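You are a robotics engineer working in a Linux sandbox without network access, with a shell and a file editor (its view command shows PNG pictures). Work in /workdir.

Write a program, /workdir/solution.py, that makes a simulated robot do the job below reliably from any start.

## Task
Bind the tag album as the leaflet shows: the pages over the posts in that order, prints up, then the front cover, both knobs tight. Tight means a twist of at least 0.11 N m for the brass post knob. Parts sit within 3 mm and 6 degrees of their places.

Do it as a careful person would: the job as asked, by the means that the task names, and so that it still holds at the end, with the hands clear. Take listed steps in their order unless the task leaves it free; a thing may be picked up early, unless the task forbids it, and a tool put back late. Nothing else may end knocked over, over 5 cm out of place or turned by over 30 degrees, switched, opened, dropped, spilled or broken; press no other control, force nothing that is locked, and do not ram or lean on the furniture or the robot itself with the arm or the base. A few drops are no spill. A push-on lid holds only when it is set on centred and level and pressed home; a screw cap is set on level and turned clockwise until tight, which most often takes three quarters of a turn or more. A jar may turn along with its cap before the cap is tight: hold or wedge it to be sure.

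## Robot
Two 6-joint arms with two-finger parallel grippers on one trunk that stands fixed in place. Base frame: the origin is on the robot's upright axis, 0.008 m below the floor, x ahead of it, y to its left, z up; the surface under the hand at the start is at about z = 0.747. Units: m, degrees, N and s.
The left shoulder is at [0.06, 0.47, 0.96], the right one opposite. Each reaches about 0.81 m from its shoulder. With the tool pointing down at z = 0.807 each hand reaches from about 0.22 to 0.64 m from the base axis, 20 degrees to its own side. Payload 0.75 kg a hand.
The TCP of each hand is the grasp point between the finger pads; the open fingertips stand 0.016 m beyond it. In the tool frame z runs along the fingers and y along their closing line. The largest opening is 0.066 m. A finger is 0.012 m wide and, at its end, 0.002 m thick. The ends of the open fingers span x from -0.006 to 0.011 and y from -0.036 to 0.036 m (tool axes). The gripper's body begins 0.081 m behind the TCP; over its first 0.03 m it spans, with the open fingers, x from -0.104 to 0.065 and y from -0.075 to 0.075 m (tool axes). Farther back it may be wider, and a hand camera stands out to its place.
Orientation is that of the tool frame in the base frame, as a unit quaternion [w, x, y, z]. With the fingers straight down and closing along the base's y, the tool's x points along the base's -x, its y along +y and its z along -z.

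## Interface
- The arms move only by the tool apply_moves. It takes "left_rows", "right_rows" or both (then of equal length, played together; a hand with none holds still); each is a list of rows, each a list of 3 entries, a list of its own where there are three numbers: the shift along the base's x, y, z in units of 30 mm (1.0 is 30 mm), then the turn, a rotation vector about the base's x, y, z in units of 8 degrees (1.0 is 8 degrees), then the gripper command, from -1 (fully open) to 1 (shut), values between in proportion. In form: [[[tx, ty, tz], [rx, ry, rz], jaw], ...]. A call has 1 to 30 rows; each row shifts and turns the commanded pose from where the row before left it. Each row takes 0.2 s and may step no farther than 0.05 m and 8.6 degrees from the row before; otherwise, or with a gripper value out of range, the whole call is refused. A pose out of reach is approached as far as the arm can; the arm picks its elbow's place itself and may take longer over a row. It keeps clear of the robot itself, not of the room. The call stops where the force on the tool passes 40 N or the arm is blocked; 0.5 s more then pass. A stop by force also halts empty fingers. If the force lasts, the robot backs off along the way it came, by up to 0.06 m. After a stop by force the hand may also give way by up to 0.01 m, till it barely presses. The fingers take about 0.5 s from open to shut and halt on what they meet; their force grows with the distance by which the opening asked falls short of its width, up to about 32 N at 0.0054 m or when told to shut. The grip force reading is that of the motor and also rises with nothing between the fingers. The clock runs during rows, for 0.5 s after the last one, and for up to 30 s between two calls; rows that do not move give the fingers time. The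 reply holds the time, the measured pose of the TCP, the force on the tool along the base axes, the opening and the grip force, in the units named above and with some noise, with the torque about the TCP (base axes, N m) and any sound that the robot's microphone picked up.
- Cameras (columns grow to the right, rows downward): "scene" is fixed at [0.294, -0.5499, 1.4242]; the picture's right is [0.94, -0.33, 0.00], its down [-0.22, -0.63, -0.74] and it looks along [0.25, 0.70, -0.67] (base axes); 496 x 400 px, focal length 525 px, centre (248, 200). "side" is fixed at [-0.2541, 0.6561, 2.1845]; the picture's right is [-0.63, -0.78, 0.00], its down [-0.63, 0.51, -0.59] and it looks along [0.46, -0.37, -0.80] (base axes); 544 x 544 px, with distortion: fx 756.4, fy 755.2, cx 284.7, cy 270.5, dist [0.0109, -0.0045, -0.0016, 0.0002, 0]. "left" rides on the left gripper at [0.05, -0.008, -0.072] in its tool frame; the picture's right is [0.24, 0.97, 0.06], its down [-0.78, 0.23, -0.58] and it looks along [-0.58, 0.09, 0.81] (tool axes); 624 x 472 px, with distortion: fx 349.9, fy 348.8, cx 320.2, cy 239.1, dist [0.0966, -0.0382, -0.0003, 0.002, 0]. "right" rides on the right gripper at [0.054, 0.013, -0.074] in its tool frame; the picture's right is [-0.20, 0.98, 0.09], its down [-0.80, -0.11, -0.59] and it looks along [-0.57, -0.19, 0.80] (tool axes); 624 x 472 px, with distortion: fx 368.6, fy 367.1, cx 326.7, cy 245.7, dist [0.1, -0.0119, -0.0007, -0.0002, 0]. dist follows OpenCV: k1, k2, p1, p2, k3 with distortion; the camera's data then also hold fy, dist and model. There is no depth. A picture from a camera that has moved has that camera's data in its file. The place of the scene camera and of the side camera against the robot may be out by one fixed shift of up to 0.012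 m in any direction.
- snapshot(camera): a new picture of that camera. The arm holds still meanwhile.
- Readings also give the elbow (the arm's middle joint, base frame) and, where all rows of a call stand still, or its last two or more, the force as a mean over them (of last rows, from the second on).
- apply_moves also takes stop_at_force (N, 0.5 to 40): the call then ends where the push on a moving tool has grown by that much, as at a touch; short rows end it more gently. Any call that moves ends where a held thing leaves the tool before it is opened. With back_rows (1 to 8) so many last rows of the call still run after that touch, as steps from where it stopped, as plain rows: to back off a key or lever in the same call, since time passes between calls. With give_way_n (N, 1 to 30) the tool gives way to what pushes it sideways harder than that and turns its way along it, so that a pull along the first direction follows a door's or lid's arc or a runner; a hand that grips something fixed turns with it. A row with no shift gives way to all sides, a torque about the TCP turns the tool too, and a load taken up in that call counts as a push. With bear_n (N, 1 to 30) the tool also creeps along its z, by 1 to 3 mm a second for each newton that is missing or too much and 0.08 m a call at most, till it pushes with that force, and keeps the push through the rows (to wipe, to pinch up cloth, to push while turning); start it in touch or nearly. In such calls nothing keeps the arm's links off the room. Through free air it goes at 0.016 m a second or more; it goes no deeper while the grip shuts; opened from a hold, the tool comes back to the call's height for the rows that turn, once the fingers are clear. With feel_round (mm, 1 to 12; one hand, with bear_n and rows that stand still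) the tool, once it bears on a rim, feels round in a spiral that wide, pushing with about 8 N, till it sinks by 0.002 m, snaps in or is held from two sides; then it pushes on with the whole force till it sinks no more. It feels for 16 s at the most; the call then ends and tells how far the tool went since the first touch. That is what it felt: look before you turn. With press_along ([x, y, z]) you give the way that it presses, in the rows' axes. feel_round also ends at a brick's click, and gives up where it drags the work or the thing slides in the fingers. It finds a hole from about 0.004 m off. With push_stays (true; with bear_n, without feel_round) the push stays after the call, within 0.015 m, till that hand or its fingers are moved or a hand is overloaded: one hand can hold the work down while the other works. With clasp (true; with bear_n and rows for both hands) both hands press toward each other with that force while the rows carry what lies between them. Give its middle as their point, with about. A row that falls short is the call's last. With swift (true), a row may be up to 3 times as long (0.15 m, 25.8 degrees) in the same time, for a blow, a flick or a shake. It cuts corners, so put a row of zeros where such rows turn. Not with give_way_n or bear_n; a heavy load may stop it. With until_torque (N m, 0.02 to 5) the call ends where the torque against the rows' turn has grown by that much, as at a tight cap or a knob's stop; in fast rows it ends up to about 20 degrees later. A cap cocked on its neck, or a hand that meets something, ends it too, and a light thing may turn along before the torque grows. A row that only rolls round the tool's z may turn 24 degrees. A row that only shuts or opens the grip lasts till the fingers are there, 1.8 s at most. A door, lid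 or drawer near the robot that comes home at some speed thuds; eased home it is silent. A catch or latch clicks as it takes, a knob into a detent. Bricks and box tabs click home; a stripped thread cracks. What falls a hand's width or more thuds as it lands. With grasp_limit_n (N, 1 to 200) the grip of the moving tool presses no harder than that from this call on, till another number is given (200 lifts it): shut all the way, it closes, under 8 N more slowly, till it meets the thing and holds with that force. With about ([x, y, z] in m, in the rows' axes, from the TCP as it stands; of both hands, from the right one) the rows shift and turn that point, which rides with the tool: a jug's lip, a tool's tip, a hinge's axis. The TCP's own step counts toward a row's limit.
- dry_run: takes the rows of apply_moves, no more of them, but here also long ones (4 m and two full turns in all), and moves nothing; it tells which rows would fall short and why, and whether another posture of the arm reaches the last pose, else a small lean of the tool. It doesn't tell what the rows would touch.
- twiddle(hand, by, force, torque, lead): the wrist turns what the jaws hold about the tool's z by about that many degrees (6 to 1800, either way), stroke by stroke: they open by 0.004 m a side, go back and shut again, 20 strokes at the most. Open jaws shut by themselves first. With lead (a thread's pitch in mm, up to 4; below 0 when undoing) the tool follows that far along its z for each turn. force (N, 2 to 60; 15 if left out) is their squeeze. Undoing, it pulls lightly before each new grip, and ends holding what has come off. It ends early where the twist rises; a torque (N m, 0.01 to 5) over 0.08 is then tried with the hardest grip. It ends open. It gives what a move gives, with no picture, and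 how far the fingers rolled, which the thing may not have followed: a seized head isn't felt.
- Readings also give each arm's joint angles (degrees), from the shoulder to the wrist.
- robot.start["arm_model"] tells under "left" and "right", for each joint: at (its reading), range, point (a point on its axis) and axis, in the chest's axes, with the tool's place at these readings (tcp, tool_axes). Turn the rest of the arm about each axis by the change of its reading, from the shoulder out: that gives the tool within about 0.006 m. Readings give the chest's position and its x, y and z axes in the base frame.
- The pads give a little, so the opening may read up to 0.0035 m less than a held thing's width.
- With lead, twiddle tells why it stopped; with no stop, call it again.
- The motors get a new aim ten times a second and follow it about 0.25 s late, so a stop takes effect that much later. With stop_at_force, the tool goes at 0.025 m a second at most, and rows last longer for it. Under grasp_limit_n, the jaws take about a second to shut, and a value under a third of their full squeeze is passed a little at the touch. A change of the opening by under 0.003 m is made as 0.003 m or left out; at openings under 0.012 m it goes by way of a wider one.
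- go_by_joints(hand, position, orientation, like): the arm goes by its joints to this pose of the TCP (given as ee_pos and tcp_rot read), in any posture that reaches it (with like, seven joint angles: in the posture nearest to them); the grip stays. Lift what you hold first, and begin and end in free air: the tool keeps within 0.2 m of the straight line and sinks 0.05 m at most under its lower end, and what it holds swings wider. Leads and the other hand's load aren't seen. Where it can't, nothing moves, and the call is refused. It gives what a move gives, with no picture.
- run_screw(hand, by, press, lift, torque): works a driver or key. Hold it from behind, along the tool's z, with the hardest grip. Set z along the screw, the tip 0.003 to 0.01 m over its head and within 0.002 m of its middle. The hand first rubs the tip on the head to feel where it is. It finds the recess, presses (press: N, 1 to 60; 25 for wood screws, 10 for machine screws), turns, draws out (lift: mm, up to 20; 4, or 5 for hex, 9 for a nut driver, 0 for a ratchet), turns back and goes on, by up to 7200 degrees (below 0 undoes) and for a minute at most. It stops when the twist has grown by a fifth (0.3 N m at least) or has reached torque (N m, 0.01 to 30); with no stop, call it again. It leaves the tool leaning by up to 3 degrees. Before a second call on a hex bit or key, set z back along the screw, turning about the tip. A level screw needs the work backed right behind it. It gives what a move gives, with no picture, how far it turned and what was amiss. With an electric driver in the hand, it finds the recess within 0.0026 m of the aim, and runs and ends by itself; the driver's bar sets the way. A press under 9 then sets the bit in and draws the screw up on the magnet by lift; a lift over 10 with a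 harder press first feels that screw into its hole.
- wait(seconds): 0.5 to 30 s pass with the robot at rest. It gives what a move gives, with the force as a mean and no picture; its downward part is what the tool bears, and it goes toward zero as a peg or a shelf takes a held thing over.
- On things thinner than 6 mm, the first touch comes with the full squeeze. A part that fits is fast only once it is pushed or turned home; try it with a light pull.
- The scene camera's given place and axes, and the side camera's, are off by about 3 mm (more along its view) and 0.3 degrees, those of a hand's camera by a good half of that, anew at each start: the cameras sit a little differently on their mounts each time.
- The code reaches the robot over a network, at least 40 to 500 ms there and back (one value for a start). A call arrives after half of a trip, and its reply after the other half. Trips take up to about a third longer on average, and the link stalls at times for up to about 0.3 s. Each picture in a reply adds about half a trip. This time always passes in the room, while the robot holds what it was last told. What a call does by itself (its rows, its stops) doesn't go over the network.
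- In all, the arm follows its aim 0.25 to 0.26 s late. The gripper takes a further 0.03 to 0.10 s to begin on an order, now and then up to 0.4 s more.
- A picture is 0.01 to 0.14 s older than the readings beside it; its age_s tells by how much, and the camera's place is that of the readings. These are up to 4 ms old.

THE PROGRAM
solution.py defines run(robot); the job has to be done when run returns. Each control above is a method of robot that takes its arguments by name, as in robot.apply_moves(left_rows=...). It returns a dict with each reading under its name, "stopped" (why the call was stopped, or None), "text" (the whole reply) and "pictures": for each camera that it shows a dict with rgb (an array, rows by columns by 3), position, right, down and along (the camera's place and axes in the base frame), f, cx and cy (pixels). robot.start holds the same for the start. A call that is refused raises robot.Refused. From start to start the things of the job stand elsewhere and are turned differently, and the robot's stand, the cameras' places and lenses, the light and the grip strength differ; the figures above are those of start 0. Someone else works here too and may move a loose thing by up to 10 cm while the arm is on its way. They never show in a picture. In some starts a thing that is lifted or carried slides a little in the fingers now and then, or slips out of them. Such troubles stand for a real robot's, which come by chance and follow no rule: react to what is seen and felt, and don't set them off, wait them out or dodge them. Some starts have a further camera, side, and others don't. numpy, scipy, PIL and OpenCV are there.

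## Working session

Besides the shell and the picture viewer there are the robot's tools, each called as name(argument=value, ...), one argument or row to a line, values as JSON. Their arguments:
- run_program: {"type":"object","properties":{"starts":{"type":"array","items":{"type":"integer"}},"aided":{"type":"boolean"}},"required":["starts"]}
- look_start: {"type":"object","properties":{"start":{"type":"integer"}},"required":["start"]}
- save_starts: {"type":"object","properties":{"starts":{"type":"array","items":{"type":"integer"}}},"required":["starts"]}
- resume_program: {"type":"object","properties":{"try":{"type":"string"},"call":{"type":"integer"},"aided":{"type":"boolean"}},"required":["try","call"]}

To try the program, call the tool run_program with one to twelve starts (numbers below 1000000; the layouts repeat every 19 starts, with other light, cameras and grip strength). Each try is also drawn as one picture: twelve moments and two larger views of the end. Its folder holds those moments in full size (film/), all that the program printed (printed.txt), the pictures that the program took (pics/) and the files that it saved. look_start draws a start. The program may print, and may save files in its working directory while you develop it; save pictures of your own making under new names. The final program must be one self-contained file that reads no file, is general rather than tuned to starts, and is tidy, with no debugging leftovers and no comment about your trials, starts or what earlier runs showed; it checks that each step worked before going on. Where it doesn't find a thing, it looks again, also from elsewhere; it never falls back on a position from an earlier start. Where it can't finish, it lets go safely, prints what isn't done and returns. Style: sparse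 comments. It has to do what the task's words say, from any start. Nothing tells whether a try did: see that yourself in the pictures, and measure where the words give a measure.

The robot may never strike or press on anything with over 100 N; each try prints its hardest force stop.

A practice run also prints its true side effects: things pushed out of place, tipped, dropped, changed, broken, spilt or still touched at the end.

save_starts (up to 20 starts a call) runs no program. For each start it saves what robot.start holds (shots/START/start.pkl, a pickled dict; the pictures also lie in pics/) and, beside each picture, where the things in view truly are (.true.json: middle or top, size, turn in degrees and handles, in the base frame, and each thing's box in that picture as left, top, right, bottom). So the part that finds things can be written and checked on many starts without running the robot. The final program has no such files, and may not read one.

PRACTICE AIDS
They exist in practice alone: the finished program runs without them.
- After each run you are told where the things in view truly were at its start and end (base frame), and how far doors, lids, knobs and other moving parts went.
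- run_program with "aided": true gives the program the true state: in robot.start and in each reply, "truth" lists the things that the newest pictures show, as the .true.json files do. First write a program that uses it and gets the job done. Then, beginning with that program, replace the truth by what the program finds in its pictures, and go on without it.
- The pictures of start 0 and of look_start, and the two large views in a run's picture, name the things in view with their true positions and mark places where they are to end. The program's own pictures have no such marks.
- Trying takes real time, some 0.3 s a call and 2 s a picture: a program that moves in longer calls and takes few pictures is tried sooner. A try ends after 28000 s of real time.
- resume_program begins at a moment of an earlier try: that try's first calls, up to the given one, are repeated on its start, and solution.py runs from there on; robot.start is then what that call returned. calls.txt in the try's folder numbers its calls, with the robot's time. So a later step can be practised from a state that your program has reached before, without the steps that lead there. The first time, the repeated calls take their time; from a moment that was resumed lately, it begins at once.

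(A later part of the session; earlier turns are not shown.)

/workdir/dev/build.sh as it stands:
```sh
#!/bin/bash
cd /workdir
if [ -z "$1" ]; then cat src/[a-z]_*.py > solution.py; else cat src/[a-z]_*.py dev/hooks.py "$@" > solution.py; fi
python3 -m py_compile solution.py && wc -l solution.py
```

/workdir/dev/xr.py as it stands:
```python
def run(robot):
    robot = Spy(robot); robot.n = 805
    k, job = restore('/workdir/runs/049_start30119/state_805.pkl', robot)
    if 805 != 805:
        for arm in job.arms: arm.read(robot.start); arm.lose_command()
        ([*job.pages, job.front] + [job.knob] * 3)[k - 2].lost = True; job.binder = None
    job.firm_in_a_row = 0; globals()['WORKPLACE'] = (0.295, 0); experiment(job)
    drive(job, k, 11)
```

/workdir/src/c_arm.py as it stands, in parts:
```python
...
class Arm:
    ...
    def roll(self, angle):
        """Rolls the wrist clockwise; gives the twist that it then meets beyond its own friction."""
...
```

```bash
cd /workdir && cat src/c_arm.py && cat dev/hooks.py && cat dev/full.py
```

```text
# ---------------------------------------------------------------- the arms

JOINTS = [0, 1, 3, 4, 5, 6]
SHOULDER, WRIST = 1, [3, 4, 5]
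FRICTION = np.array([0.18, 1.27, 0.4, 0.15, 0.22, 0.16]) * DEG
SCATTER = np.array([0.1, 0.2, 0.2, 0.1, 0.15, 0.1]) * DEG
REACH, OPEN, TIP = 0.583, 66 * MM, 16 * MM
TIPS = Z * TIP
STIFFNESS = 150
STILL = [[0, 0, 0], [0, 0, 0]]
# Sections through a finger: z, half width, inner face and outer face.
FINGER = np.array([(16.3, 4.8, 0, 2), (-29, 17.5, 3, 17), (-36, 23, 4, 22), (-50, 28, 5, 32)]) * MM
# Outer corners of the hand, and the front and top of the robot's own base plate with a margin.
HAND = np.array([(x, side * y, z) for side in (-1, 1) for x, y, z in (
    (0, 36, 16), (-30, 75, -50), (30, 75, -50), (-30, 75, -105), (30, 75, -105),
    (66, 24, -61), (66, 24, -86), (-105, 22, -95), (-115, 22, -117))]) * MM
PLATE_X, PLATE_Z = 0.178, 0.865


def hand_pose(p, yaw=0.0, lean=0.0):
    """Fingers down, turned by yaw and leaning so that they point away from the camera."""
    return pose(rot(Z * yaw) @ rot(-Y * lean) @ DOWN, p)


def heading(T):
    return np.arctan2(-T[0, 1], T[1, 1])


class Arm:
    """One arm. Joint values are readings; poses are true ones, after the calibration."""

    def __init__(self, robot, side):
        start, model = robot.start, robot.start['arm_model'][side]
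        self.robot, self.side, self.other = robot, side, None
        chest = np.round(start['chest position'], 3)
        self.q0 = np.array(model['at'])[JOINTS] * DEG
        self.range = np.array(model['range'])[JOINTS] * DEG
        self.points = np.array(model['point'])[JOINTS] + chest
        self.axes = unit(np.array(model['axis'])[JOINTS])
        self.T0 = pose(Rotation.from_matrix(np.transpose(model['tool_axes'])).as_matrix(), model['tcp'] + chest)
        self.shoulder, self.wrist = self.points[1], apply(inv(self.T0), self.points[4])
        self.sign, self.spin = np.sign([self.shoulder[1], self.axes[5] @ self.T0[:3, 2]])
        self.offset, self.mount_error = np.zeros(6), np.zeros(6)
        self.read(start)
        self.lens = View(robot.snapshot(camera=side)['pictures'][side])
        self.mount = inv(self.at()) @ self.lens.T
        self.mask_margin = 14
        self.command, self.opening, self.queue = self.q.copy(), OPEN, []
        self.load, self.held, self.bracing = None, None, False
        self.levels, self.idle_torques = [], [0.03]
        # Lag filter: errors of the commanded pose (6), sag gains (3), a local joint bias (6) and friction (6).
        self.lag = np.r_[np.zeros(6), np.array([-3.2, -1.0, 0.5]) * DEG, np.zeros(6), FRICTION]
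        self.lag_cov = np.diag(np.r_[np.zeros(6), np.array([0.7, 1.2, 1.0]) * DEG, SCATTER, 0.2 * FRICTION] ** 2)
        self.lose_command()

    def chain(self, q):
        """The model's tool pose, Jacobian and joint points at these angles."""
        T, A, P = np.eye(4), np.zeros((6, 3)), np.zeros((6, 3))
        for j, (axis, point) in enumerate(zip(self.axes, self.points)):
            A[j], P[j] = T[:3, :3] @ axis, apply(T, point)
            R = rot(axis * (q[j] - self.q0[j]))
            T = T @ pose(R, point - R @ point)
        T = T @ self.T0
        return T, np.vstack([np.cross(A, T[:3, 3] - P).T, A.T]), P

    def at(self, q=None):
        return self.chain((self.q if q is None else q) + self.offset)[0]

    def tips(self):
        return apply(self.at(), TIPS)

    def eye(self):
        return self.mount @ twist(self.mount_error)

    def stretch(self, T):
        return norm(apply(T, self.wrist) - self.shoulder)

    def within_reach(self, T):
        out = apply(T, self.wrist) - self.shoulder
        beyond = norm(out[:2]) - np.sqrt(max(REACH ** 2 - out[2] ** 2, 0))
        return shift(*(-unit(out[:2]) * max(beyond, 0))) @ T

    def solve(self, T, q=None):
        """Joint readings for a true pose."""
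        fresh = q is None
        if fresh:
            out, out0 = apply(T, self.wrist) - self.shoulder, self.points[4] - self.shoulder
            swing = wrap(np.arctan2(out[1], out[0]) - np.arctan2(out0[1], out0[0]))
            q = np.r_[self.q0[0] + swing * self.axes[0, 2], np.array([35, 70, 0, 75, 0]) * DEG]
            F, J, _ = self.chain(q)
            q[5] = wrap(heading(T) - heading(F)) * np.sign(J[5, 5])
        for _ in range(40):
            F, J, _ = self.chain(q + self.offset)
            miss = step_to(F, T)
            if np.abs(miss).max() < 1e-5:
                return np.r_[q[:5], wrap(q[5])] if fresh else q
            step = np.linalg.solve(J.T @ J + 1e-7 * np.eye(6), J.T @ miss)
            q = q + step * min(1, 0.3 / np.abs(step).max())
            q[2] = max(q[2], 15 * DEG)
        raise Trouble(f'a pose is out of the {self.side} arm\'s reach')

    def can(self, T):
        x, _, z = apply(T, np.vstack([HAND, apply(self.held, self.load.shape.body * 1.08)]) if self.load else HAND).T
        if self.stretch(T) > REACH + 1e-4 or np.any((x < PLATE_X) & (z < PLATE_Z)):
            return False
        try:
            q = self.solve(T)
        except Trouble:
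            return False
        spare = np.array([5, 1, 5, 10, 6, 18]) * DEG
        return bool(np.all((q > self.range[:, 0] + spare) & (q < self.range[:, 1] - spare)) and q[4] > 15 * DEG)

    def read(self, reply):
        """Takes the joints from all the rounded readings together."""
        q = np.array(reply[f'{self.side}_joint angles'])[JOINTS] * DEG
        F, J, P = self.chain(q)
        R = Rotation.from_quat(np.roll(reply[f'{self.side}_tcp_rot'], -1)).as_matrix()
        elbow = np.zeros((3, 6))
        elbow[:, :2] = np.cross(J[3:, :2].T, P[2] - P[:2]).T
        rounding = np.repeat([1.5e-4, 8e-4, 3e-4, 7e-4, 7e-4], 3)
        miss = np.r_[reply[f'{self.side}_ee_pos'] - F[:3, 3], rotvec(R @ F[:3, :3].T),
                     reply[f'{self.side}_elbow'] - P[2], np.zeros(6)]
        rows = np.vstack([J, elbow, np.eye(6)]) / rounding[:, None]
        self.q = q + np.linalg.lstsq(rows, miss / rounding, rcond=None)[0]
        self.width = reply[f'{self.side}_grip_width']
        self.torque = -R[:, 2] @ reply[f'{self.side}_ft_torque']

    def lag_rows(self, q, way):
        """How the filter's states add to command minus reading."""
        F, J, P = self.chain(q)
        A = J[3:].T
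        arm, tool = np.sum(np.cross(P[4] - P, Z) * A, 1), A @ np.cross(F[:3, 2], Z) * 0.1
        sag = np.zeros((6, 3))
        sag[[1, 2, 4], [0, 1, 2]] = -arm[1], -arm[2] - 0.6 * tool[2], -tool[4]
        axes = np.eye(6)
        axes[3:, 3:] = F[:3, :3]
        return np.hstack([-np.linalg.solve(J, axes), sag, np.eye(6), np.diag(way)])

    def lose_command(self):
        self.command = self.q + self.lag_rows(self.q, np.zeros(6)) @ self.lag
        self.lag_cov[:6] = self.lag_cov[:, :6] = 0
        self.lag_cov[:6, :6] = np.diag(np.r_[np.array([4, 4, 10]) * MM, np.full(3, DEG)] ** 2)
        self.queue, self.resting = [], False

    def learn(self, before, way):
        """Updates the lag filter after a move through free air."""
        kept = np.exp(-norm(self.q - before) / (25 * DEG) - 0.03)
        fade = np.r_[np.ones(9), np.full(6, kept), np.ones(6)]
        self.lag *= fade
        drift = np.r_[np.zeros(9), 1.3 * SCATTER, 0.05 * FRICTION]
        P = self.lag_cov * np.outer(fade, fade) + (1 - kept ** 2) * np.diag(drift ** 2)
        H = self.lag_rows(self.q, way)
        miss = self.command - self.q - H @ self.lag
        noise = np.where(way == 0, 3 * FRICTION + 0.5 * DEG, SCATTER) ** 2
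        gain = P @ H.T @ np.linalg.inv(H @ P @ H.T + np.diag(noise))
        self.lag += gain @ miss
        self.lag_cov = P - gain @ H @ P
        self.command = self.command - H[:, :6] @ self.lag[:6]
        self.lag[:6], self.resting = 0, way == 0

    def plan(self, path, speed=1.0, rest=1):
        """Queues rows along these joint values, each joint led by its friction."""
        last, resting = self.q, self.resting
        self.before, self.way, self.resting = self.q, np.zeros(6), False
        for q in path:
            self.way = np.where(np.abs(q - last) > 0.02 * DEG, np.sign(q - last), self.way)
            goal, last = np.where(resting & (self.way == 0), self.command, q + self.lag_rows(q, self.way) @ self.lag), q
            for n in itertools.count(1):
                poses = [self.chain(c)[0] for c in np.linspace(self.command, goal, n + 1)]
                steps = np.array([step_to(a, b).reshape(2, 3) for a, b in zip(poses, poses[1:])])
                if np.all(norm(steps) < [0.045 * speed, 8.4 * DEG]):
                    break
            self.queue += [[(p / 0.03).tolist(), (r / (8 * DEG)).tolist()] for p, r in steps]
            self.command = goal
        self.queue += [STILL] * rest

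    def play(self, touching=False, **options):
        """Plays the queued rows, together with any that the other arm has waiting."""
        arms, short = [arm for arm in (self, self.other) if arm.queue], []
        while any(arm.queue for arm in arms):
            n = min(30, max(len(arm.queue) for arm in arms))
            rows = {}
            for arm in arms:
                jaw = float(np.clip(1 - 2 * arm.opening / OPEN, -1, 1))
                rows[f'{arm.side}_rows'] = [row + [jaw] for row in (arm.queue + [STILL] * n)[:n]]
                arm.queue = arm.queue[n:]
            reply = self.robot.apply_moves(**rows, **options)
            self.read(reply)
            self.other.read(reply)
            short += [arm for arm in arms if f'{arm.side} hand out of reach' in reply['text']]
            if reply['stopped']:
                for arm in arms:
                    arm.lose_command()
                raise Trouble(f'the {self.side} arm was stopped: {reply["stopped"]}')
        for arm in arms:
            if arm in short:
                arm.lose_command()
            elif arm is not self or not touching:
                arm.learn(arm.before, arm.way)

    def follow(self, path, speed=1.0, touching=False, rest=2, **options):
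        self.plan(path, speed, rest)
        self.play(touching, **options)

    def route(self, *goals):
        """Joint values along straight lines through these poses, turning the way the wrist allows."""
        path = [self.q]
        for goal in goals:
            here, J, _ = self.chain(path[-1] + self.offset)
            rough = (self.solve(goal) - path[-1])[[0, 5]] @ np.sign(J[5, [0, 5]])
            turn = rough + wrap(heading(goal) - heading(here) - rough)
            tip = rotvec(rot(-Z * turn) @ goal[:3, :3] @ here[:3, :3].T)
            line = goal[:3, 3] - here[:3, 3]
            n = int(max(norm(line) / 0.038, np.hypot(turn, norm(tip)) / (8 * DEG))) + 1
            for a in np.arange(1, n) / n:
                T = pose(rot(Z * turn * a) @ rot(tip * a) @ here[:3, :3], here[:3, 3] + line * a)
                path.append(self.solve(self.within_reach(T), path[-1]))
            path.append(self.solve(goal, path[-1]))
        return path[1:]

    def go(self, *goals, speed=1.0, touching=False):
        if self.queue:
            self.play()
        self.follow(self.route(*goals), speed, touching)

    def grip(self, opening, force=None):
        self.opening = opening
        self.queue.append(STILL)
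        self.play(True, **({} if force is None else {'grasp_limit_n': force}))
        return self.width

    def swung(self, q, point, z):
        """These joints, with the shoulder alone turned till a point of the tool is at height z."""
        q = q.copy()
        for _ in range(3):
            F, J, P = self.chain(q + self.offset)
            p = apply(F, point)
            q[SHOULDER] += (z - p[2]) / np.cross(J[3:, SHOULDER], p - P[SHOULDER])[2]
        return q

    def above(self, T, point, height):
        return self.at(self.swung(self.solve(T), point, apply(T, point)[2] + height))

    def aim(self, T, point, within, turn=1 * DEG, tries=7):
        """Trims the wrist, so that a swing of the shoulder brings the point to where T has it."""
        goal = apply(T, point)
        for n in range(tries + 1):
            F, J, P = self.chain(self.swung(self.q, point, goal[2]) + self.offset)
            p = apply(F, point)
            miss = np.r_[(goal - p)[:2], wrap(heading(T) - heading(F))]
            if n == tries or norm(miss / [within, within, turn]) < 1 + 0.1 * n:
                return miss
            A = J[3:, WRIST].T
            trim = np.zeros(6)
            trim[WRIST] = np.linalg.solve(np.vstack([np.cross(A, p - P[WRIST]).T[:2], A[:, 2]]), miss)
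            share = np.abs(trim[WRIST]) / [within / 0.2, within / 0.2, turn]
            trim[WRIST] *= (share > 0.5) | (share == share.max())
            # Small steps stick, so each joint takes a run-up.
            run_up = self.q + trim - np.sign(trim) * np.maximum(np.abs(trim), 1.3 * DEG)
            self.follow([run_up, run_up, self.q + trim])

    def swing(self, point, z, touching=False, stir=0.0):
        """Swings the shoulder till the point is at height z, stirs it round there and tells how far it got."""
        goal = self.swung(self.q, point, z)
        path = list(np.linspace(self.q, goal, int(abs(goal - self.q)[SHOULDER] / (0.6 * DEG)) + 2)[1:])
        if stir:
            path += [goal + np.r_[0, 0, 0, d] * stir / 0.2 for d in ring(8)] + [goal]
        self.follow(path, touching=touching)
        return apply(self.at(), point)[2]

    def press(self, force, q=None):
        """Leans on what the hand rests on with about this force, from these joints if they are given."""
        q = self.q if q is None else np.r_[q[:5], self.q[5]]
        depth = force * norm((self.tips() - self.shoulder)[:2]) ** 2 / STIFFNESS
        self.follow([self.swung(q, TIPS, self.tips()[2] - depth)], touching=True, rest=0)

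    def winding(self):
        """How far the wrist is rolled clockwise from its middle."""
        return self.q[5] * self.spin

    def roll(self, angle):
        """Rolls the wrist clockwise; gives the twist that it then meets beyond its own friction."""
        n = int(abs(angle) / (23 * DEG)) + 1
        turn = self.chain(self.command)[1][3:, 5] * self.spin * angle / n
        self.command = self.command + np.r_[np.zeros(5), angle * self.spin]
        self.queue += [[[0, 0, 0], (turn / (8 * DEG)).tolist()]] * n
        self.play(True)
        return self.torque - np.median(self.idle_torques)

    def blot_fingers(self, view, width):
        back = inv(self.eye())
        for side in (-1, 1):
            cuts = [[(x, side * (width / 2 + y), z) for x in (-half, half) for y in ys] for z, half, *ys in FINGER]
            for a, b in zip(cuts, cuts[1:]):
                view.blot(view.hidden, apply(back, a + b), self.mask_margin)

    def look(self):
        view = View(self.robot.snapshot(camera=self.side)['pictures'][self.side])
        F, J, _ = self.chain(self.q)
        self.q = self.q + np.linalg.solve(J, step_to(F, view.T @ inv(self.mount)))
        view.T, view.arm = self.at() @ self.eye(), self
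        self.blot_fingers(view, self.width)
        return view


# ================================================================ development hooks
import pickle, time, traceback
np.set_printoptions(precision=2, suppress=True, linewidth=200)
SHOWN = 18; LOG = []; NOTES = []; TRACE = open('trace.txt', 'w')
U = slack(1, 1, 1, 1)
class Spy:
    def __init__(s, robot):
        s.robot, s.start, s.Refused, s.n, s.last, s.truth = robot, robot.start, robot.Refused, 0, robot.start, []
        globals()['SPY'] = s
    def __getattr__(s, name):
        def call(**kw):
            r = getattr(s.robot, name)(**kw); s.n += 1
            if 'clock' in r and 'left_ee_pos' in r: s.last = r
            s.reply = r
            if name == 'snapshot': s.truth = r.get('truth') or []
            if name != 'snapshot': LOG.append(dict(kind=name, n=s.n, r={a: b for a, b in r.items() if a != 'pictures'}))
            if r.get('stopped') or 'sound' in r.get('text', ''): say('!!', str(r.get('stopped'))[:90], [l[:60] for l in r['text'].split('\n') if 'sound' in l])
            return r
        return call
def note(*a):
    t = f'{SPY.n} ' + ' '.join(map(str, a)); NOTES.append(t); print(t, file=TRACE, flush=True)
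def say(*a): print('  ', SPY.n, *a, file=TRACE, flush=True)
_look = Arm.look
def look(self, tag=None):
    v = _look(self)
    tag = tag or '/'.join([f.name for f in traceback.extract_stack() if f.name != 'wrapped'][-3:-1])
    pic = dict(self.robot.reply['pictures'][self.side]); pic['rgb'] = cv2.imencode('.png', pic['rgb'])[1]
    LOG.append(dict(kind='pic', n=self.robot.n, side=self.side, cam=self.side, tag=f'{self.robot.n} {tag}', q=self.q.copy(), T=v.T.copy(), hand=self.at(), eye=self.eye(), hidden=np.packbits(v.hidden), pic=pic, truth=self.robot.reply.get('truth'), width=self.width, held=self.held if self.load else None, album=None if JOB is None or JOB.album.T is None else JOB.album.T.copy()))
    return v
Arm.look = look; JOB = None
Arm.__getstate__ = lambda s: {k: v for k, v in s.__dict__.items() if k != 'robot'}
View.__getstate__ = lambda s: {k: v for k, v in s.__dict__.items() if k not in ('img', 'brass', 'rgb')}
def save(): pickle.dump(LOG, open('log.pkl', 'wb'))
def true(name): return [t for t in SPY.truth if name in t['name']]
def tr(name): return [(t['centre'], t.get('yaw'), t.get('tilt')) for t in true(name)]
def key(part): return part.name.split()[1]
def after(cls, name, f):
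    g = getattr(cls, name)
    def wrapped(self, *a, **k):
        n = SPY.n; r = g(self, *a, **k); f(self, r, SPY.n - n, *a, **k); return r
    setattr(cls, name, wrapped)
def P6(T): return f'{T[:3, 3] / MM} yaw {yaw_of(T) / DEG:.1f} tilt {tilt_of(T) / DEG:.1f}'
after(Arm, 'aim', lambda s, r, n, *a, **k: say('aim calls', n, r / [MM, MM, DEG]))
after(Arm, 'swing', lambda s, r, n, point, z, *a, **k: say('swing miss %.1f' % ((r - z) / MM), 'z %.1f' % (r / MM), *a))
after(Arm, 'roll', lambda s, r, n, *a, **k: say('roll q6 %.0f lag %.2f T %.2f' % (s.winding() / DEG, (s.command - s.q)[5] * s.spin / DEG, s.torque), s.tips() / MM, SPY.last[s.side + '_wrist_force'][2], s.width))
after(Bench, 'spot', lambda s, r, n, part, view: say('spot', view.arm.side, part.name, r and P6(part.T), tr(key(part))))
after(Hands, 'in_hand', lambda s, r, n, arm, view: say('in_hand', r, arm.width, arm.held[:3, 3] / MM, 'up', arm.held[:2, 2] / DEG, P6(arm.load.T), tr(key(arm.load))))
after(Job, 'see_posts', lambda s, r, n, *a: say('posts calls', n, P6(s.album.T), BrassFit.last, tr('back')))
after(Job, 'run_down', lambda s, r, n, arm, *a: say('twist %.3f idle %.3f' % (r[0], np.median(arm.idle_torques)), arm.side[0], 'cover %.1f' % ((s.album.T[2, 3] + s.height()) / MM)))
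after(Job, 'tighten', lambda s, r, n, arm, *a: say('twist %.3f' % r[0], arm.side[0], n, 'steps', SPY.last[arm.side + '_gripper_force']))
STROKES = []
def visited(s, r, n, arm, k, *a):
    note('visit', k, 'FIRM' if r else 'gave', *STROKES); STROKES.clear()
after(Job, 'screw', visited)
after(Job, 'set_on', lambda s, r, n, *a: say('depth %.1f' % (r / MM)))
after(BrassFit, '__init__', lambda s, *a, **k: setattr(BrassFit, 'last', (s.hits, round(float(s.share), 2))))
_learn = Arm.learn
def learn(s, before, way):
    LOG.append(dict(kind='learn', n=SPY.n, side=s.side, q=s.q.copy(), before=before.copy(), way=way.copy(), command=s.command.copy(), lag=s.lag.copy())); _learn(s, before, way); LOG[-1]['after'] = s.command.copy()
Arm.learn = learn
def peek(s, r, n, arm, *a):
    if SPY.start.get('truth'):
        arm.look('peek'); say('peek', tr('knob'), tr('back'), tr('front'))
        g = lambda n, f: next((x['yaw'] for x in true(n) if x['centre'][0] < 0.35 and f(x)), np.nan)
        a = np.rad2deg(wrap((g('knob', lambda x: (x['centre'][1] - s.album.T[1, 3]) * arm.sign > 0) - g('back', lambda x: 1)) * DEG))
        STROKES.append('%.0f/T%.0f/p%.0f' % (a, 100 * r[0], r[1] / DEG))
after(Job, 'tighten', peek)
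_init = Trouble.__init__
def init(s, *a):
    _init(s, *a)
    if 'a pose is out' not in a[0] or not any(f.name == 'can' for f in traceback.extract_stack()): note('TROUBLE', a[0][:70], [f.name for f in traceback.extract_stack() if f.name != 'wrapped'][-4:-1])
Trouble.__init__ = init
class _P(pickle.Pickler):
    def persistent_id(s, o):
        for k in ('PAGE', 'FRONT', 'BACK', 'KNOB', 'Arm', 'Scene', 'Part', 'Job', 'Shape', 'Fit', 'View'):
            if o is globals().get(k, _P): return k
        if isinstance(o, Spy): return 'robot'
def keep(job, k):
    _P(open(f'state_{SPY.n}.pkl', 'wb')).dump((k, job))
def restore(path, robot):
    u = pickle.Unpickler(open(path, 'rb')); u.persistent_load = lambda k: robot if k == 'robot' else globals()[k]
    got = u.load(); k, job = got if isinstance(got, tuple) else (None, got)
    for arm in job.arms:
        arm.robot = robot
        if len(arm.lag) == 15:
            arm.lag = np.r_[arm.lag, FRICTION]; P = np.diag(np.r_[np.zeros(15), 0.2 * FRICTION] ** 2); P[:15, :15] = arm.lag_cov; arm.lag_cov = P; arm.bracing = False
        arm.spin = -arm.sign; arm.__dict__.setdefault('resting', False); arm.__dict__.setdefault('idle_torques', [0.03])
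    return k, job
def drive(job, first=0, last=99):
    globals()['JOB'] = job; marks = []
    try:
        for k, (name, *step) in enumerate(job.steps()):
            if first <= k <= last:
                keep(job, k); print(f'== {k} {name} call {SPY.n} clock {SPY.last["clock"]}', file=TRACE); marks.append(SPY.n)
                job.attempt(*step)
                if k == 0: note( 's %.3f' % job.scale)
                if k == 1: note(''.join(key(p)[:2] for p in job.pages))
        note('DONE')
    except Trouble as e:
        note('GAVE UP', e)
    finally:
        save(); TRACE.flush(); print('\n'.join(NOTES[:2] + NOTES[2:][-SHOWN:]))
TRIES = 6
def run(robot):
    drive(Job(Spy(robot)))
```

```bash
cd /workdir && diff src_ctx10/g_job.py src/g_job.py; ls runs | tail -30
```

```text
5c5
< FOR_PAGES, FOR_KNOBS = (0.31, 0.0), (0.29, 0.0)
---
> WORKPLACE = (0.31, 0.0)
8c8
< TRIES = 12
---
> TRIES, FIRM_CHECKS = 16, 4
14c14
<         self.binder = None
---
>         self.binder, self.firm_in_a_row = None, 0
40c40
<                 part.T, part.lost = flat(np.r_[part.T[:2, 3], self.table + 10 * MM], yaw_of(part.T)), True
---
>                 part.T, part.lost = flat(np.r_[part.T[:2, 3], self.table + part.shape.thick], yaw_of(part.T)), True
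67,69c67,69
<             T = flat((*FOR_KNOBS, self.table + BACK.thick * self.scale), 0)
<             return [T] if strays(T, self.album.T, slack(25, 25, 20, 20)) else []
<         return self.lying(self.album, [FOR_PAGES]) if norm(self.album.T[:2, 3] - FOR_PAGES) > 0.03 else []
---
>             T = flat((*WORKPLACE, self.table + BACK.thick * self.scale), 0)
>             return [T] if strays(T, self.album.T, slack(22, 25, 20, 11)) else []
>         return self.lying(self.album, [WORKPLACE]) if norm(self.album.T[:2, 3] - WORKPLACE) > 0.03 else []
299c299
<         """Turns a seated knob in small steps till it is amply tight or the fingers slip; gives the highest twist."""
---
>         """Turns a seated knob till it is amply tight or the fingers slip; gives the highest twist and the play."""
303c303
<         start, twists, best = offset(), [arm.roll(4 * DEG)], 0
---
>         start, twists, best, play = offset(), [arm.roll(4 * DEG)], 0, 0
309c309,310
<         return best
---
>             play += 4 * DEG * (best < TIGHT)
>         return best, play
311,318c312,313
<     def fasten(self, k):
<         """Runs a knob down its post and tightens it, while the other hand keeps the album from turning along."""
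<         self.bring_album()
<         arm = self.nearest_arms(shift(*self.post_points([k], 0)[0]))[0]
<         if not self.capped(arm.other, k):
<             self.cap(k)
<             if not self.capped(arm.other, k):
<                 raise Trouble('the knob has not stayed on its post')
---
>     def screw(self, arm, k, twist):
>         """Turns a knob till it is tight, with the album held by the other hand; tells whether it was so at once."""
321,322c316,317
<         twists = [0]
<         for _ in range(16):
---
>         twists, turned = [0], 0
>         for _ in range(24):
324c319,321
<             twist, centre = self.run_down(arm, centre) if twists[-1] < SEATED else (SEATED, centre)
---
>             if twist < SEATED:
>                 twist, centre = self.run_down(arm, centre)
>             turned += WIND + arm.winding()
326c323,324
<                 twist = self.tighten(arm, centre) if arm.winding() < WIND - 20 * DEG else SEATED
---
>                 twist, play = self.tighten(arm, centre) if arm.winding() < WIND - 20 * DEG else (SEATED, 0)
>                 turned += play * (max(twists) < TIGHT)
330c328,329
<                 return self.unbrace(arm.other)
---
>                 self.unbrace(arm.other)
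>                 return turned < 22 * DEG
333a333,351
>     def knob_arm(self, k):
>         self.bring_album()
>         return self.nearest_arms(shift(*self.post_points([k], 0)[0]))[0]
> 
>     def fasten(self, k):
>         """Puts a knob on post k, unless one is there, and screws it down."""
>         arm, twist = self.knob_arm(k), SEATED
>         if not self.capped(arm.other, k):
>             self.cap(k)
>             twist = 0
>             if not self.capped(arm.other, k):
>                 raise Trouble('the knob has not stayed on its post')
>         self.screw(arm, k, twist)
> 
>     def retighten(self, k):
>         arm = self.knob_arm(k)
>         self.see_album(arm.other)
>         self.firm_in_a_row = self.firm_in_a_row + 1 if self.screw(arm, k, SEATED) else 0
> 
348,349c366,372
<         for k, name in enumerate(('first', 'second')):
<             yield f'screwing the {name} knob on', self.fasten, k
---
>         knobs = list(enumerate(('the first knob', 'the second knob')))
>         for k, name in knobs:
>             yield f'screwing {name} on', self.fasten, k
>         # The stack settles under the knobs, so they are tightened by turns till neither gives any more.
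>         for k, name in knobs * 6:
>             if self.firm_in_a_row < FIRM_CHECKS:
>                 yield f'retightening {name}', self.retighten, k
047_start30114
048_start30115
048_start30116
048_start30117
048_start30118
048_start30119
048_start30120
049_start30112
049_start30119
050_start30119
051_start30112
052_start30112
053_start30112
054_start30119
055_start30119
056_start35001
056_start35002
056_start35003
056_start35004
056_start35005
056_start35006
057_start35002
058_start35002
059_start35002
060_start35005
061_start35001
061_start35006
062_start35001
063_start35006
064_start30119
```

```bash
cd /workdir && cat dev/res.sh; ls runs/056_start35001 runs/056_start35003; python3 - <<'E'
import pickle,sys
sys.path.insert(0,'.')
L=pickle.load(open('runs/056_start35001/log.pkl','rb'))
m=[x for x in L if x['kind']=='apply_moves']
print(m[-30]['r'].keys())
print(m[-30]['r'].get('truth'))
p=[x for x in L if x['kind']=='pic']
print([t for t in p[-2]['truth'] if 'knob' in t['name'] or 'front' in t['name']])
E
for r in runs/056_* runs/055_* runs/054_* runs/057* runs/058* runs/059*; do echo $r; grep -h visit $r/trace.txt | cut -c1-150; done
```

```text
#!/bin/bash
# res.sh RUN CALL [LAST] [CODE]: dev build that resumes from the last kept state before CALL
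cd /workdir; R=$(ls -d runs/$1* | head -1)
S=$(ls $R | sed -n 's/^state_\([0-9]*\).pkl/\1/p' | sort -n | awk -v n=$2 '$1<=n' | tail -1)
cat > dev/xr.py <<X
def run(robot):
    robot = Spy(robot); robot.n = $2
    k, job = restore('/workdir/$R/state_$S.pkl', robot)
    if $S != $2:
        for arm in job.arms: arm.read(robot.start); arm.lose_command()
        ([*job.pages, job.front] + [job.knob] * 3)[k - 2].lost = True; job.binder = None
    $4
    drive(job, k, ${3:-99})
X
dev/build.sh dev/probe.py dev/xr.py
runs/056_start35001:
calls.txt
film
film.png
log.pkl
pics
printed.txt
solution.py
state_1009.pkl
state_1047.pkl
state_1077.pkl
state_1118.pkl
state_1155.pkl
state_130.pkl
state_173.pkl
state_2.pkl
state_201.pkl
state_227.pkl
state_251.pkl
state_280.pkl
state_306.pkl
state_33.pkl
state_38.pkl
state_540.pkl
state_743.pkl
state_773.pkl
state_808.pkl
state_840.pkl
state_85.pkl
state_878.pkl
state_910.pkl
state_943.pkl
state_976.pkl
trace.txt

runs/056_start35003:
calls.txt
film
film.png
log.pkl
pics
printed.txt
solution.py
state_1009.pkl
state_1067.pkl
state_1103.pkl
state_1162.pkl
state_1217.pkl
state_124.pkl
state_1321.pkl
state_1466.pkl
state_1529.pkl
state_1594.pkl
state_168.pkl
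state_195.pkl
state_2.pkl
state_245.pkl
state_270.pkl
state_295.pkl
state_323.pkl
state_33.pkl
state_38.pkl
state_564.pkl
state_80.pkl
state_817.pkl
state_870.pkl
state_905.pkl
state_959.pkl
trace.txt
dict_keys(['stopped', 'text', 'clock', 'left_ee_pos', 'left_tcp_rot', 'left_wrist_force', 'left_mean force', 'left_ft_torque', 'left_grip_width', 'left_gripper_force', 'left_joint angles', 'left_elbow', 'right_ee_pos', 'right_tcp_rot', 'right_wrist_force', 'right_mean force', 'right_ft_torque', 'right_grip_width', 'right_gripper_force', 'right_joint angles', 'right_elbow', "left joints allow a turn about the tool's z of", 'chest position', 'chest axes', 'truth'])
[{'name': 'album back cover', 'centre': [0.277, 0.0, 0.772], 'size': [0.057, 0.1, 0.05], 'yaw': -2.0, 'tilt': 0, 'foot_top_z': [0.747, 0.797]}, {'name': 'blue album page', 'centre': [0.278, 0.005, 0.754], 'size': [0.055, 0.106, 0.005], 'yaw': -1.0, 'tilt': 0, 'foot_top_z': [0.752, 0.757]}, {'name': 'yellow album page', 'centre': [0.278, 0.004, 0.759], 'size': [0.055, 0.106, 0.005], 'yaw': -1.0, 'tilt': 0, 'foot_top_z': [0.756, 0.761]}, {'name': 'red album page', 'centre': [0.278, 0.004, 0.763], 'size': [0.055, 0.106, 0.005], 'yaw': -1.0, 'tilt': 0, 'foot_top_z': [0.761, 0.766]}, {'name': 'green album page', 'centre': [0.277, 0.004, 0.768], 'size': [0.055, 0.106, 0.005], 'yaw': -1.0, 'tilt': 0, 'foot_top_z': [0.766, 0.77]}, {'name': 'pink album page', 'centre': [0.277, 0.004, 0.772], 'size': [0.055, 0.106, 0.005], 'yaw': -1.0, 'tilt': 0, 'foot_top_z': [0.77, 0.775]}, {'name': 'purple album page', 'centre': [0.277, 0.004, 0.777], 'size': [0.055, 0.106, 0.005], 'yaw': -1.0, 'tilt': 0, 'foot_top_z': [0.775, 0.779]}, {'name': 'orange album page', 'centre': [0.277, 0.004, 0.782], 'size': [0.055, 0.106, 0.005], 'yaw': -1.0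, 'tilt': 0, 'foot_top_z': [0.779, 0.784]}, {'name': 'album front cover', 'centre': [0.277, -0.001, 0.786], 'size': [0.057, 0.1, 0.005], 'yaw': -1.0, 'tilt': 0, 'foot_top_z': [0.784, 0.789]}, {'name': 'brass post knob', 'centre': [0.258, -0.031, 0.796], 'size': [0.017, 0.017, 0.014], 'yaw': 6.0, 'tilt': 0, 'foot_top_z': [0.789, 0.803]}, {'name': 'brass post knob', 'centre': [0.259, 0.032, 0.796], 'size': [0.017, 0.017, 0.014], 'yaw': 119.0, 'tilt': 0, 'foot_top_z': [0.789, 0.803]}, {'name': 'cover board', 'centre': [0.536, -0.177, 0.755], 'size': [0.255, 0.297, 0.016], 'yaw': -77.0, 'tilt': 0, 'foot_top_z': [0.747, 0.763]}, {'name': 'page board', 'centre': [0.529, 0.265, 0.755], 'size': [0.177, 0.279, 0.016], 'yaw': -85.0, 'tilt': 0, 'foot_top_z': [0.747, 0.763]}]
[{'name': 'album front cover', 'centre': [0.276, -0.002, 0.786], 'size': [0.057, 0.1, 0.005], 'yaw': 0.0, 'tilt': 0, 'foot_top_z': [0.784, 0.789]}, {'name': 'brass post knob', 'centre': [0.257, -0.032, 0.796], 'size': [0.017, 0.017, 0.014], 'yaw': 7.0, 'tilt': 0, 'foot_top_z': [0.789, 0.803]}, {'name': 'brass post knob', 'centre': [0.258, 0.031, 0.796], 'size': [0.017, 0.017, 0.014], 'yaw': 120.0, 'tilt': 0, 'foot_top_z': [0.789, 0.803]}]
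runs/056_start35001
540 visit 0 gave 128/T20/p0
743 visit 1 gave 16/T21/p0
773 visit 0 FIRM 127/T18/p0
808 visit 1 FIRM 12/T22/p4
840 visit 0 FIRM 125/T19/p4
878 visit 1 FIRM 10/T19/p8
910 visit 0 FIRM 124/T21/p4
943 visit 1 FIRM 10/T19/p12
976 visit 0 FIRM 123/T23/p4
1009 visit 1 FIRM 8/T19/p12
1047 visit 0 FIRM 122/T19/p8
1077 visit 1 FIRM 8/T17/p0
1118 visit 0 FIRM 121/T22/p8
1155 visit 1 FIRM 7/T20/p12
runs/056_start35002
runs/056_start35003
564 visit 0 gave -84/T19/p0
817 visit 1 gave 87/T4/p44 51/T4/p44 -11/T19/p0
870 visit 0 FIRM -103/T15/p8 -107/T17/p0
905 visit 1 FIRM -17/T18/p0
959 visit 0 FIRM -107/T16/p0 -108/T14/p0
1009 visit 1 FIRM -16/T13/p4 -16/T18/p4
1067 visit 0 FIRM -111/T16/p0 -112/T15/p4
1103 visit 1 FIRM -17/T20/p8
1162 visit 0 FIRM -112/T16/p8 -112/T12/p24 -113/T18/p8
1217 visit 1 FIRM -18/T17/p16 -19/T17/p16
1321 visit 0 gave -153/T10/p44 172/T12/p24 128/T16/p16
1466 visit 1 gave -33/T18/p24
1529 visit 0 FIRM 93/T17/p12 77/T18/p12
1594 visit 1 FIRM -36/T17/p4
runs/056_start35004
656 visit 0 gave -32/T3/p44 -98/T14/p40 -98/T14/p0
859 visit 1 gave 63/T17/p0
911 visit 0 FIRM -97/T16/p0 -97/T15/p0
968 visit 1 FIRM 53/T15/p4 53/T17/p4
1025 visit 0 FIRM -97/T16/p0 -97/T16/p0
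1112 visit 1 gave 36/T12/p28 36/T9/p28 35/T15/p20 35/T13/p20
1164 visit 0 FIRM -96/T16/p0 -96/T17/p0
1255 visit 1 gave 31/T9/p12 28/T11/p12 -18/T8/p44 -45/T8/p36 -44/T18/p8
runs/056_start35005
runs/056_start35006
537 visit 0 gave -31/T21/p0
774 visit 1 gave 43/T19/p0
810 visit 0 FIRM -40/T19/p8
842 visit 1 FIRM 38/T20/p0
879 visit 0 FIRM -40/T18/p12
917 visit 1 FIRM 29/T20/p0
955 visit 0 FIRM -43/T23/p8
990 visit 1 FIRM 29/T18/p12
1026 visit 0 FIRM -47/T22/p0
1064 visit 1 FIRM 27/T17/p16
1103 visit 0 FIRM -47/T22/p0
1133 visit 1 FIRM 25/T17/p0
1166 visit 0 FIRM -48/T23/p0
1220 visit 1 FIRM 25/T15/p0 24/T17/p0
runs/055_start30119
runs/054_start30119
runs/057_start35002
runs/058_start35002
runs/059_start35002grep: runs/055_start30119/trace.txt: No such file or directory
```

```bash
cd /workdir && ls -t dev/*.py | head -12 && cat dev/probe.py | head -60
```

```text
dev/t97.py
dev/xr.py
dev/probe.py
dev/t95.py
dev/t96.py
dev/hooks.py
dev/xdrop.py
dev/t94.py
dev/full_all.py
dev/probe_back.py
dev/t93.py
dev/probe_ramp.py
def angle(job, arm):
    t = SPY.snapshot(camera=arm.side).get('truth') or []
    g = lambda n, s: next((x['yaw'] for x in t if n in x['name'] and x['centre'][0] < 0.35 and s(x)), np.nan)
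    return np.rad2deg(wrap((g('knob', lambda x: (x['centre'][1] - job.album.T[1, 3]) * arm.sign > 0) - g('back', lambda x: 1)) * DEG))
def feel(job, arm, centre, tag, press=0):
    out = f'{tag} @{SPY.n}: '
    for stroke in range(2):
        job.grip_knob(arm, centre)
        if press: arm.press(press)
        last = angle(job, arm); out += '[%.0f] ' % last; T = [0]
        start = apply(inv(arm.at()) @ arm.other.at(), centre)[0]
        for _ in range(18):
            T.append(arm.roll(3 * DEG)); a = angle(job, arm); out += ('%.0f:' % a) * int(abs(a - last) > 0.5) + '%.0f ' % (100 * T[-1]); last = a
            if np.mean(T[-2:]) > 0.17 or abs(apply(inv(arm.at()) @ arm.other.at(), centre)[0] - start) > 1.8 * MM: break
        arm.roll(-1 * DEG)
        if press: arm.press(0)
        arm.grip(NARROW)
        if np.mean(T[-2:]) > 0.17: break
    print(out); say(out)
def probe(job, k, more=False):
    job.bring_album()
    arm = job.nearest_arms(shift(*job.post_points([k], 0)[0]))[0]
    job.see_album(arm.other)
    job.brace(arm.other, k)
    centre = job.reach_knob(arm, k)
    feel(job, arm, centre, f'probe {k} bw {arm.other.width}')
    if more:
        arm.other.grip(OPEN); arm.other.grip(0, FIRM); feel(job, arm, centre, '  reshut')
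        arm.other.press(5); feel(job, arm, centre, '  brace down'); arm.other.press(0)
        feel(job, arm, centre, '  knob down', 4)
    job.unbrace(arm.other)
def ramp(job, arm, centre, seqs, tag):
    job.grip_knob(arm, centre); out = f'{tag} @{SPY.n} [%.0f] ' % angle(job, arm)
    for step, n in seqs:
        T = [0]
        for _ in range(n):
            if abs(arm.winding() + step * DEG) > 172 * DEG: break
            T.append(arm.roll(step * DEG)); out += '%.0f:%.0f ' % (angle(job, arm), 100 * arm.torque)
            if step > 0 and np.mean(T[-2:]) > 0.17: break
        out += '| '
    arm.roll(-1 * DEG); arm.grip(NARROW); print(out); say(out)
def mid_grip(job, w):
    g = Job.grip_knob
    def grip_knob(arm, centre):
        global WIND
        old = WIND; WIND = -w * DEG
        try: g(job, arm, centre)
        finally: WIND = old
    job.grip_knob = grip_knob
def study(job, k):
    arm = job.knob_arm(k); job.see_album(arm.other); job.brace(arm.other, k); centre = job.reach_knob(arm, k)
    a0 = angle(job, arm); feel(job, arm, centre, f'probe {k}')
    slack = abs(wrap((angle(job, arm) - a0) * DEG)) > 15 * DEG
    if slack:
        mid_grip(job, 90); ramp(job, arm, centre, [(-6, 4), (-20, 10), (20, 3), (6, 32)], ' backoff'); del job.grip_knob
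    job.unbrace(arm.other)
    return slack
def thump(job, k, force):
    arm = job.knob_arm(k); job.see_album(arm)
    p = apply(job.album.T, [-8 * MM, HOLES[k, 1] * 0.1, job.height()]); A = tips_at(p, heading(job.over_album(arm)))
```

```bash
cd /workdir && cat dev/t97.py; cat > dev/t98.py <<'E'
import pickle,sys,re,numpy as np
from scipy.spatial.transform import Rotation
for run in sys.argv[1:]:
    L=[x for x in pickle.load(open(run+'/log.pkl','rb')) if x['kind']=='apply_moves']
    by={x['n']:x['r'] for x in L}
    print(run)
    for line in open(run+'/trace.txt'):
        m=re.match(r'\s*(\d+) twist (\S+) ([lr]) (\d+) steps',line)
        if 'visit' in line: print('   --',line[:16])
        if not m: continue
        n,side,k=int(m[1]),{'l':'left','r':'right'}[m[3]],int(m[4]); out=''
        for c in range(n-k-1,n+3):
            r=by.get(c)
            if not r: continue
            t=r['truth']; b=[x for x in t if 'back' in x['name']]
            ks=[x for x in t if 'knob' in x['name'] and x['centre'][0]<0.36 and b and (x['centre'][1]>b[0]['centre'][1])==(side=='left')]
            R=Rotation.from_quat(np.roll(r[side+'_tcp_rot'],-1)).as_matrix()
            out+=' %s:%.0f'%(('%.0f'%(ks[0]['yaw']-b[0]['yaw'])) if ks else '?',-100*R[:,2]@r[side+'_ft_torque'])
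        print(n,side[0],out)
E
python3 dev/t98.py runs/056_start35003 | head -24;python3 dev/t98.py runs/056_start35004 | head -20; python3 dev/t98.py runs/056_start35006 | head -14
```

```text
import pickle,sys,glob,numpy as np
from scipy.spatial.transform import Rotation
np.set_printoptions(precision=1,suppress=True,linewidth=220)
run,lo,hi=sys.argv[1],int(sys.argv[2]),int(sys.argv[3])
L=[e for e in pickle.load(open(glob.glob(f'/workdir/runs/{run}*')[0]+'/log.pkl','rb')) if e['kind']=='apply_moves' and lo<=e['n']<=hi]
for i in range(1,len(L)):
    for s in 'left','right':
        w=lambda j:L[j]['r'][s+'_grip_width']
        if w(i-1)>.03 and .012<w(i)<.021:
            j=i
            while j+1<len(L) and w(j+1)<.022: j+=1
            if j+1>=len(L): continue
            R=lambda k:Rotation.from_quat(np.roll(L[k]['r'][s+'_tcp_rot'],-1)).as_matrix()
            p=lambda k:np.array(L[k]['r'][s+'_ee_pos'])*1000; f=lambda k:np.array(L[k]['r'][s+'_wrist_force'])
            T=[-R(k)[:,2]@L[k]['r'][s+'_ft_torque'] for k in range(i,j+1)]
            print(L[i]['n'],s[0],'shut',p(i)-p(i-1),(f(i)-f(i-1)).round(),'run',p(j)-p(i),'open',p(j+1)-p(j),(f(j+1)-f(j)).round(),'T',' '.join('%.0f'%(100*t) for t in T[:11]),'..%.0f'%(100*max(T)))
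runs/056_start35003
557 l  -70:9 -73:16 -77:13 -81:21 -84:21 -85:1
   -- 564 visit 0 gave
722 r  139:10 135:7 131:3 127:7 123:4 119:7 115:-2 111:3 107:3 102:2 99:6 95:6 91:4 87:2 86:-4
769 r  104:8 100:9 96:7 91:5 87:4 83:5 79:-0 75:3 71:-0 67:-0 63:4 59:2 55:1 51:0 52:-3
810 r  4:8 -1:12 -4:12 -8:20 -11:21 -11:1
   -- 817 visit 1 gave
849 l  -84:2 -84:-0 -85:10 -88:12 -89:16 -91:17 -94:15 -97:16 -100:18 -102:15 -103:12 -103:5 -103:-7
863 l  -103:-5 -103:0 -106:11 -107:22 -107:15 -107:12 -107:5 -107:5 -107:14 -107:16 -107:22 -107:3
   -- 870 visit 0 FIRM
898 r  -12:1 -11:2 -11:17 -12:18 -13:14 -16:21 -17:19 -17:-2
   -- 905 visit 1 FIRM
933 l  -107:3 -107:2 -107:15 -107:18 -107:18 -107:-1 -107:6 -107:5 -107:-1
952 l  -107:-6 -107:3 -107:15 -107:19 -108:13 -108:2 -108:5 -108:8 -108:-1
   -- 959 visit 0 FIRM
985 r  -17:-3 -16:-1 -16:9 -16:16 -16:12 -16:14 -16:14 -16:1 -16:-2
1002 r  -16:0 -16:3 -16:8 -16:9 -16:20 -16:19 -16:1
   -- 1009 visit 1 FIR
1041 l  -108:2 -108:-3 -108:18 -108:20 -110:16 -111:19 -111:16 -111:8 -111:5 -111:-9
1060 l  -111:1 -111:-4 -111:12 -111:12 -112:19 -112:17 -112:13 -112:5 -112:-6
   -- 1067 visit 0 FIR
1096 r  -16:0 -14:6 -14:10 -14:4 -14:11 -15:23 -17:21 -17:1
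   -- 1103 visit 1 FIR
1129 l  -112:4 -112:0 -112:6 -112:12 -112:17 -112:19 -112:12 -112:3 -112:-8
runs/056_start35004
555 l  14:1 15:1 12:2 8:4 4:5 0:3 -4:5 -8:-2 -12:6 -16:2 -20:7 -24:3 -28:3 -32:3 -32:-2
624 l  -46:10 -50:9 -54:7 -58:11 -62:7 -66:9 -70:11 -74:12 -78:15 -82:13 -86:12 -91:9 -94:15 -98:16 -98:6
649 l  -98:0 -98:5 -98:20 -98:10 -98:13 -98:10 -98:1 -98:11 -98:11 -98:18 -98:14 -98:17 -98:12 -98:8 -98:-11
   -- 656 visit 0 gave
852 r  72:12 68:20 65:19 63:20 62:-1
   -- 859 visit 1 gave
894 l  -97:2 -97:2 -97:21 -97:15 -97:16 -97:8 -97:3 -97:9 -97:14 -97:17 -97:16 -97:15 -97:12 -97:6 -97:-11
904 l  -97:1 -98:-4 -97:18 -97:17 -97:17 -97:6 -97:8 -97:5
   -- 911 visit 0 FIRM
944 r  55:-1 55:0 54:8 54:20 54:13 54:17 53:7 53:4 53:5 53:13 53:16 53:18 53:19 53:11 53:-12
961 r  53:0 53:-1 53:8 52:20 52:17 52:11 52:13 52:5 52:1 52:6 52:17 53:22 53:16 53:10 53:-2
   -- 968 visit 1 FIRM
1002 l  -97:1 -97:1 -97:17 -97:13 -97:13 -97:9 -97:7 -97:10 -97:15 -97:21 -97:16 -97:16 -97:10 -97:9 -97:-10
1018 l  -97:-2 -96:2 -96:21 -96:13 -96:11 -96:6 -97:6 -97:7 -97:17 -97:18 -97:15 -97:15 -97:6 -97:1
   -- 1025 visit 0 FIR
1057 r  37:-1 37:-1 37:11 37:7 37:1 37:9 37:9 37:12 36:17 36:-5 36:-8
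1075 r  36:3 37:-5 36:13 36:7 36:2 36:4 36:12 36:10 36:15 36:5 36:-2
1092 r  36:1 36:-1 36:11 36:13 36:10 36:3 36:12 36:16 35:17 35:19 35:9 35:3
1105 r  35:-1 35:6 35:12 35:9 35:4 35:6 35:8 35:14 35:18 35:12 35:-5
runs/056_start35006
530 l  -20:14 -24:18 -27:21 -31:26 -32:12
   -- 537 visit 0 gave
767 r  52:19 49:19 46:23 43:21 43:5
   -- 774 visit 1 gave
803 l  -32:1 -32:-2 -32:9 -32:10 -34:16 -37:19 -40:24 -40:-2
   -- 810 visit 0 FIRM
835 r  43:-4 43:0 42:18 40:22 38:25 38:11
   -- 842 visit 1 FIRM
872 l  -40:2 -39:-4 -39:14 -39:12 -39:7 -40:14 -40:27 -40:9
   -- 879 visit 0 FIRM
910 r  38:-2 38:3 38:15 37:16 35:14 33:24 30:22 29:1
   -- 917 visit 1 FIRM
948 l  -40:-2 -40:-2 -40:11 -40:18 -40:9 -40:24 -43:27 -43:7
```

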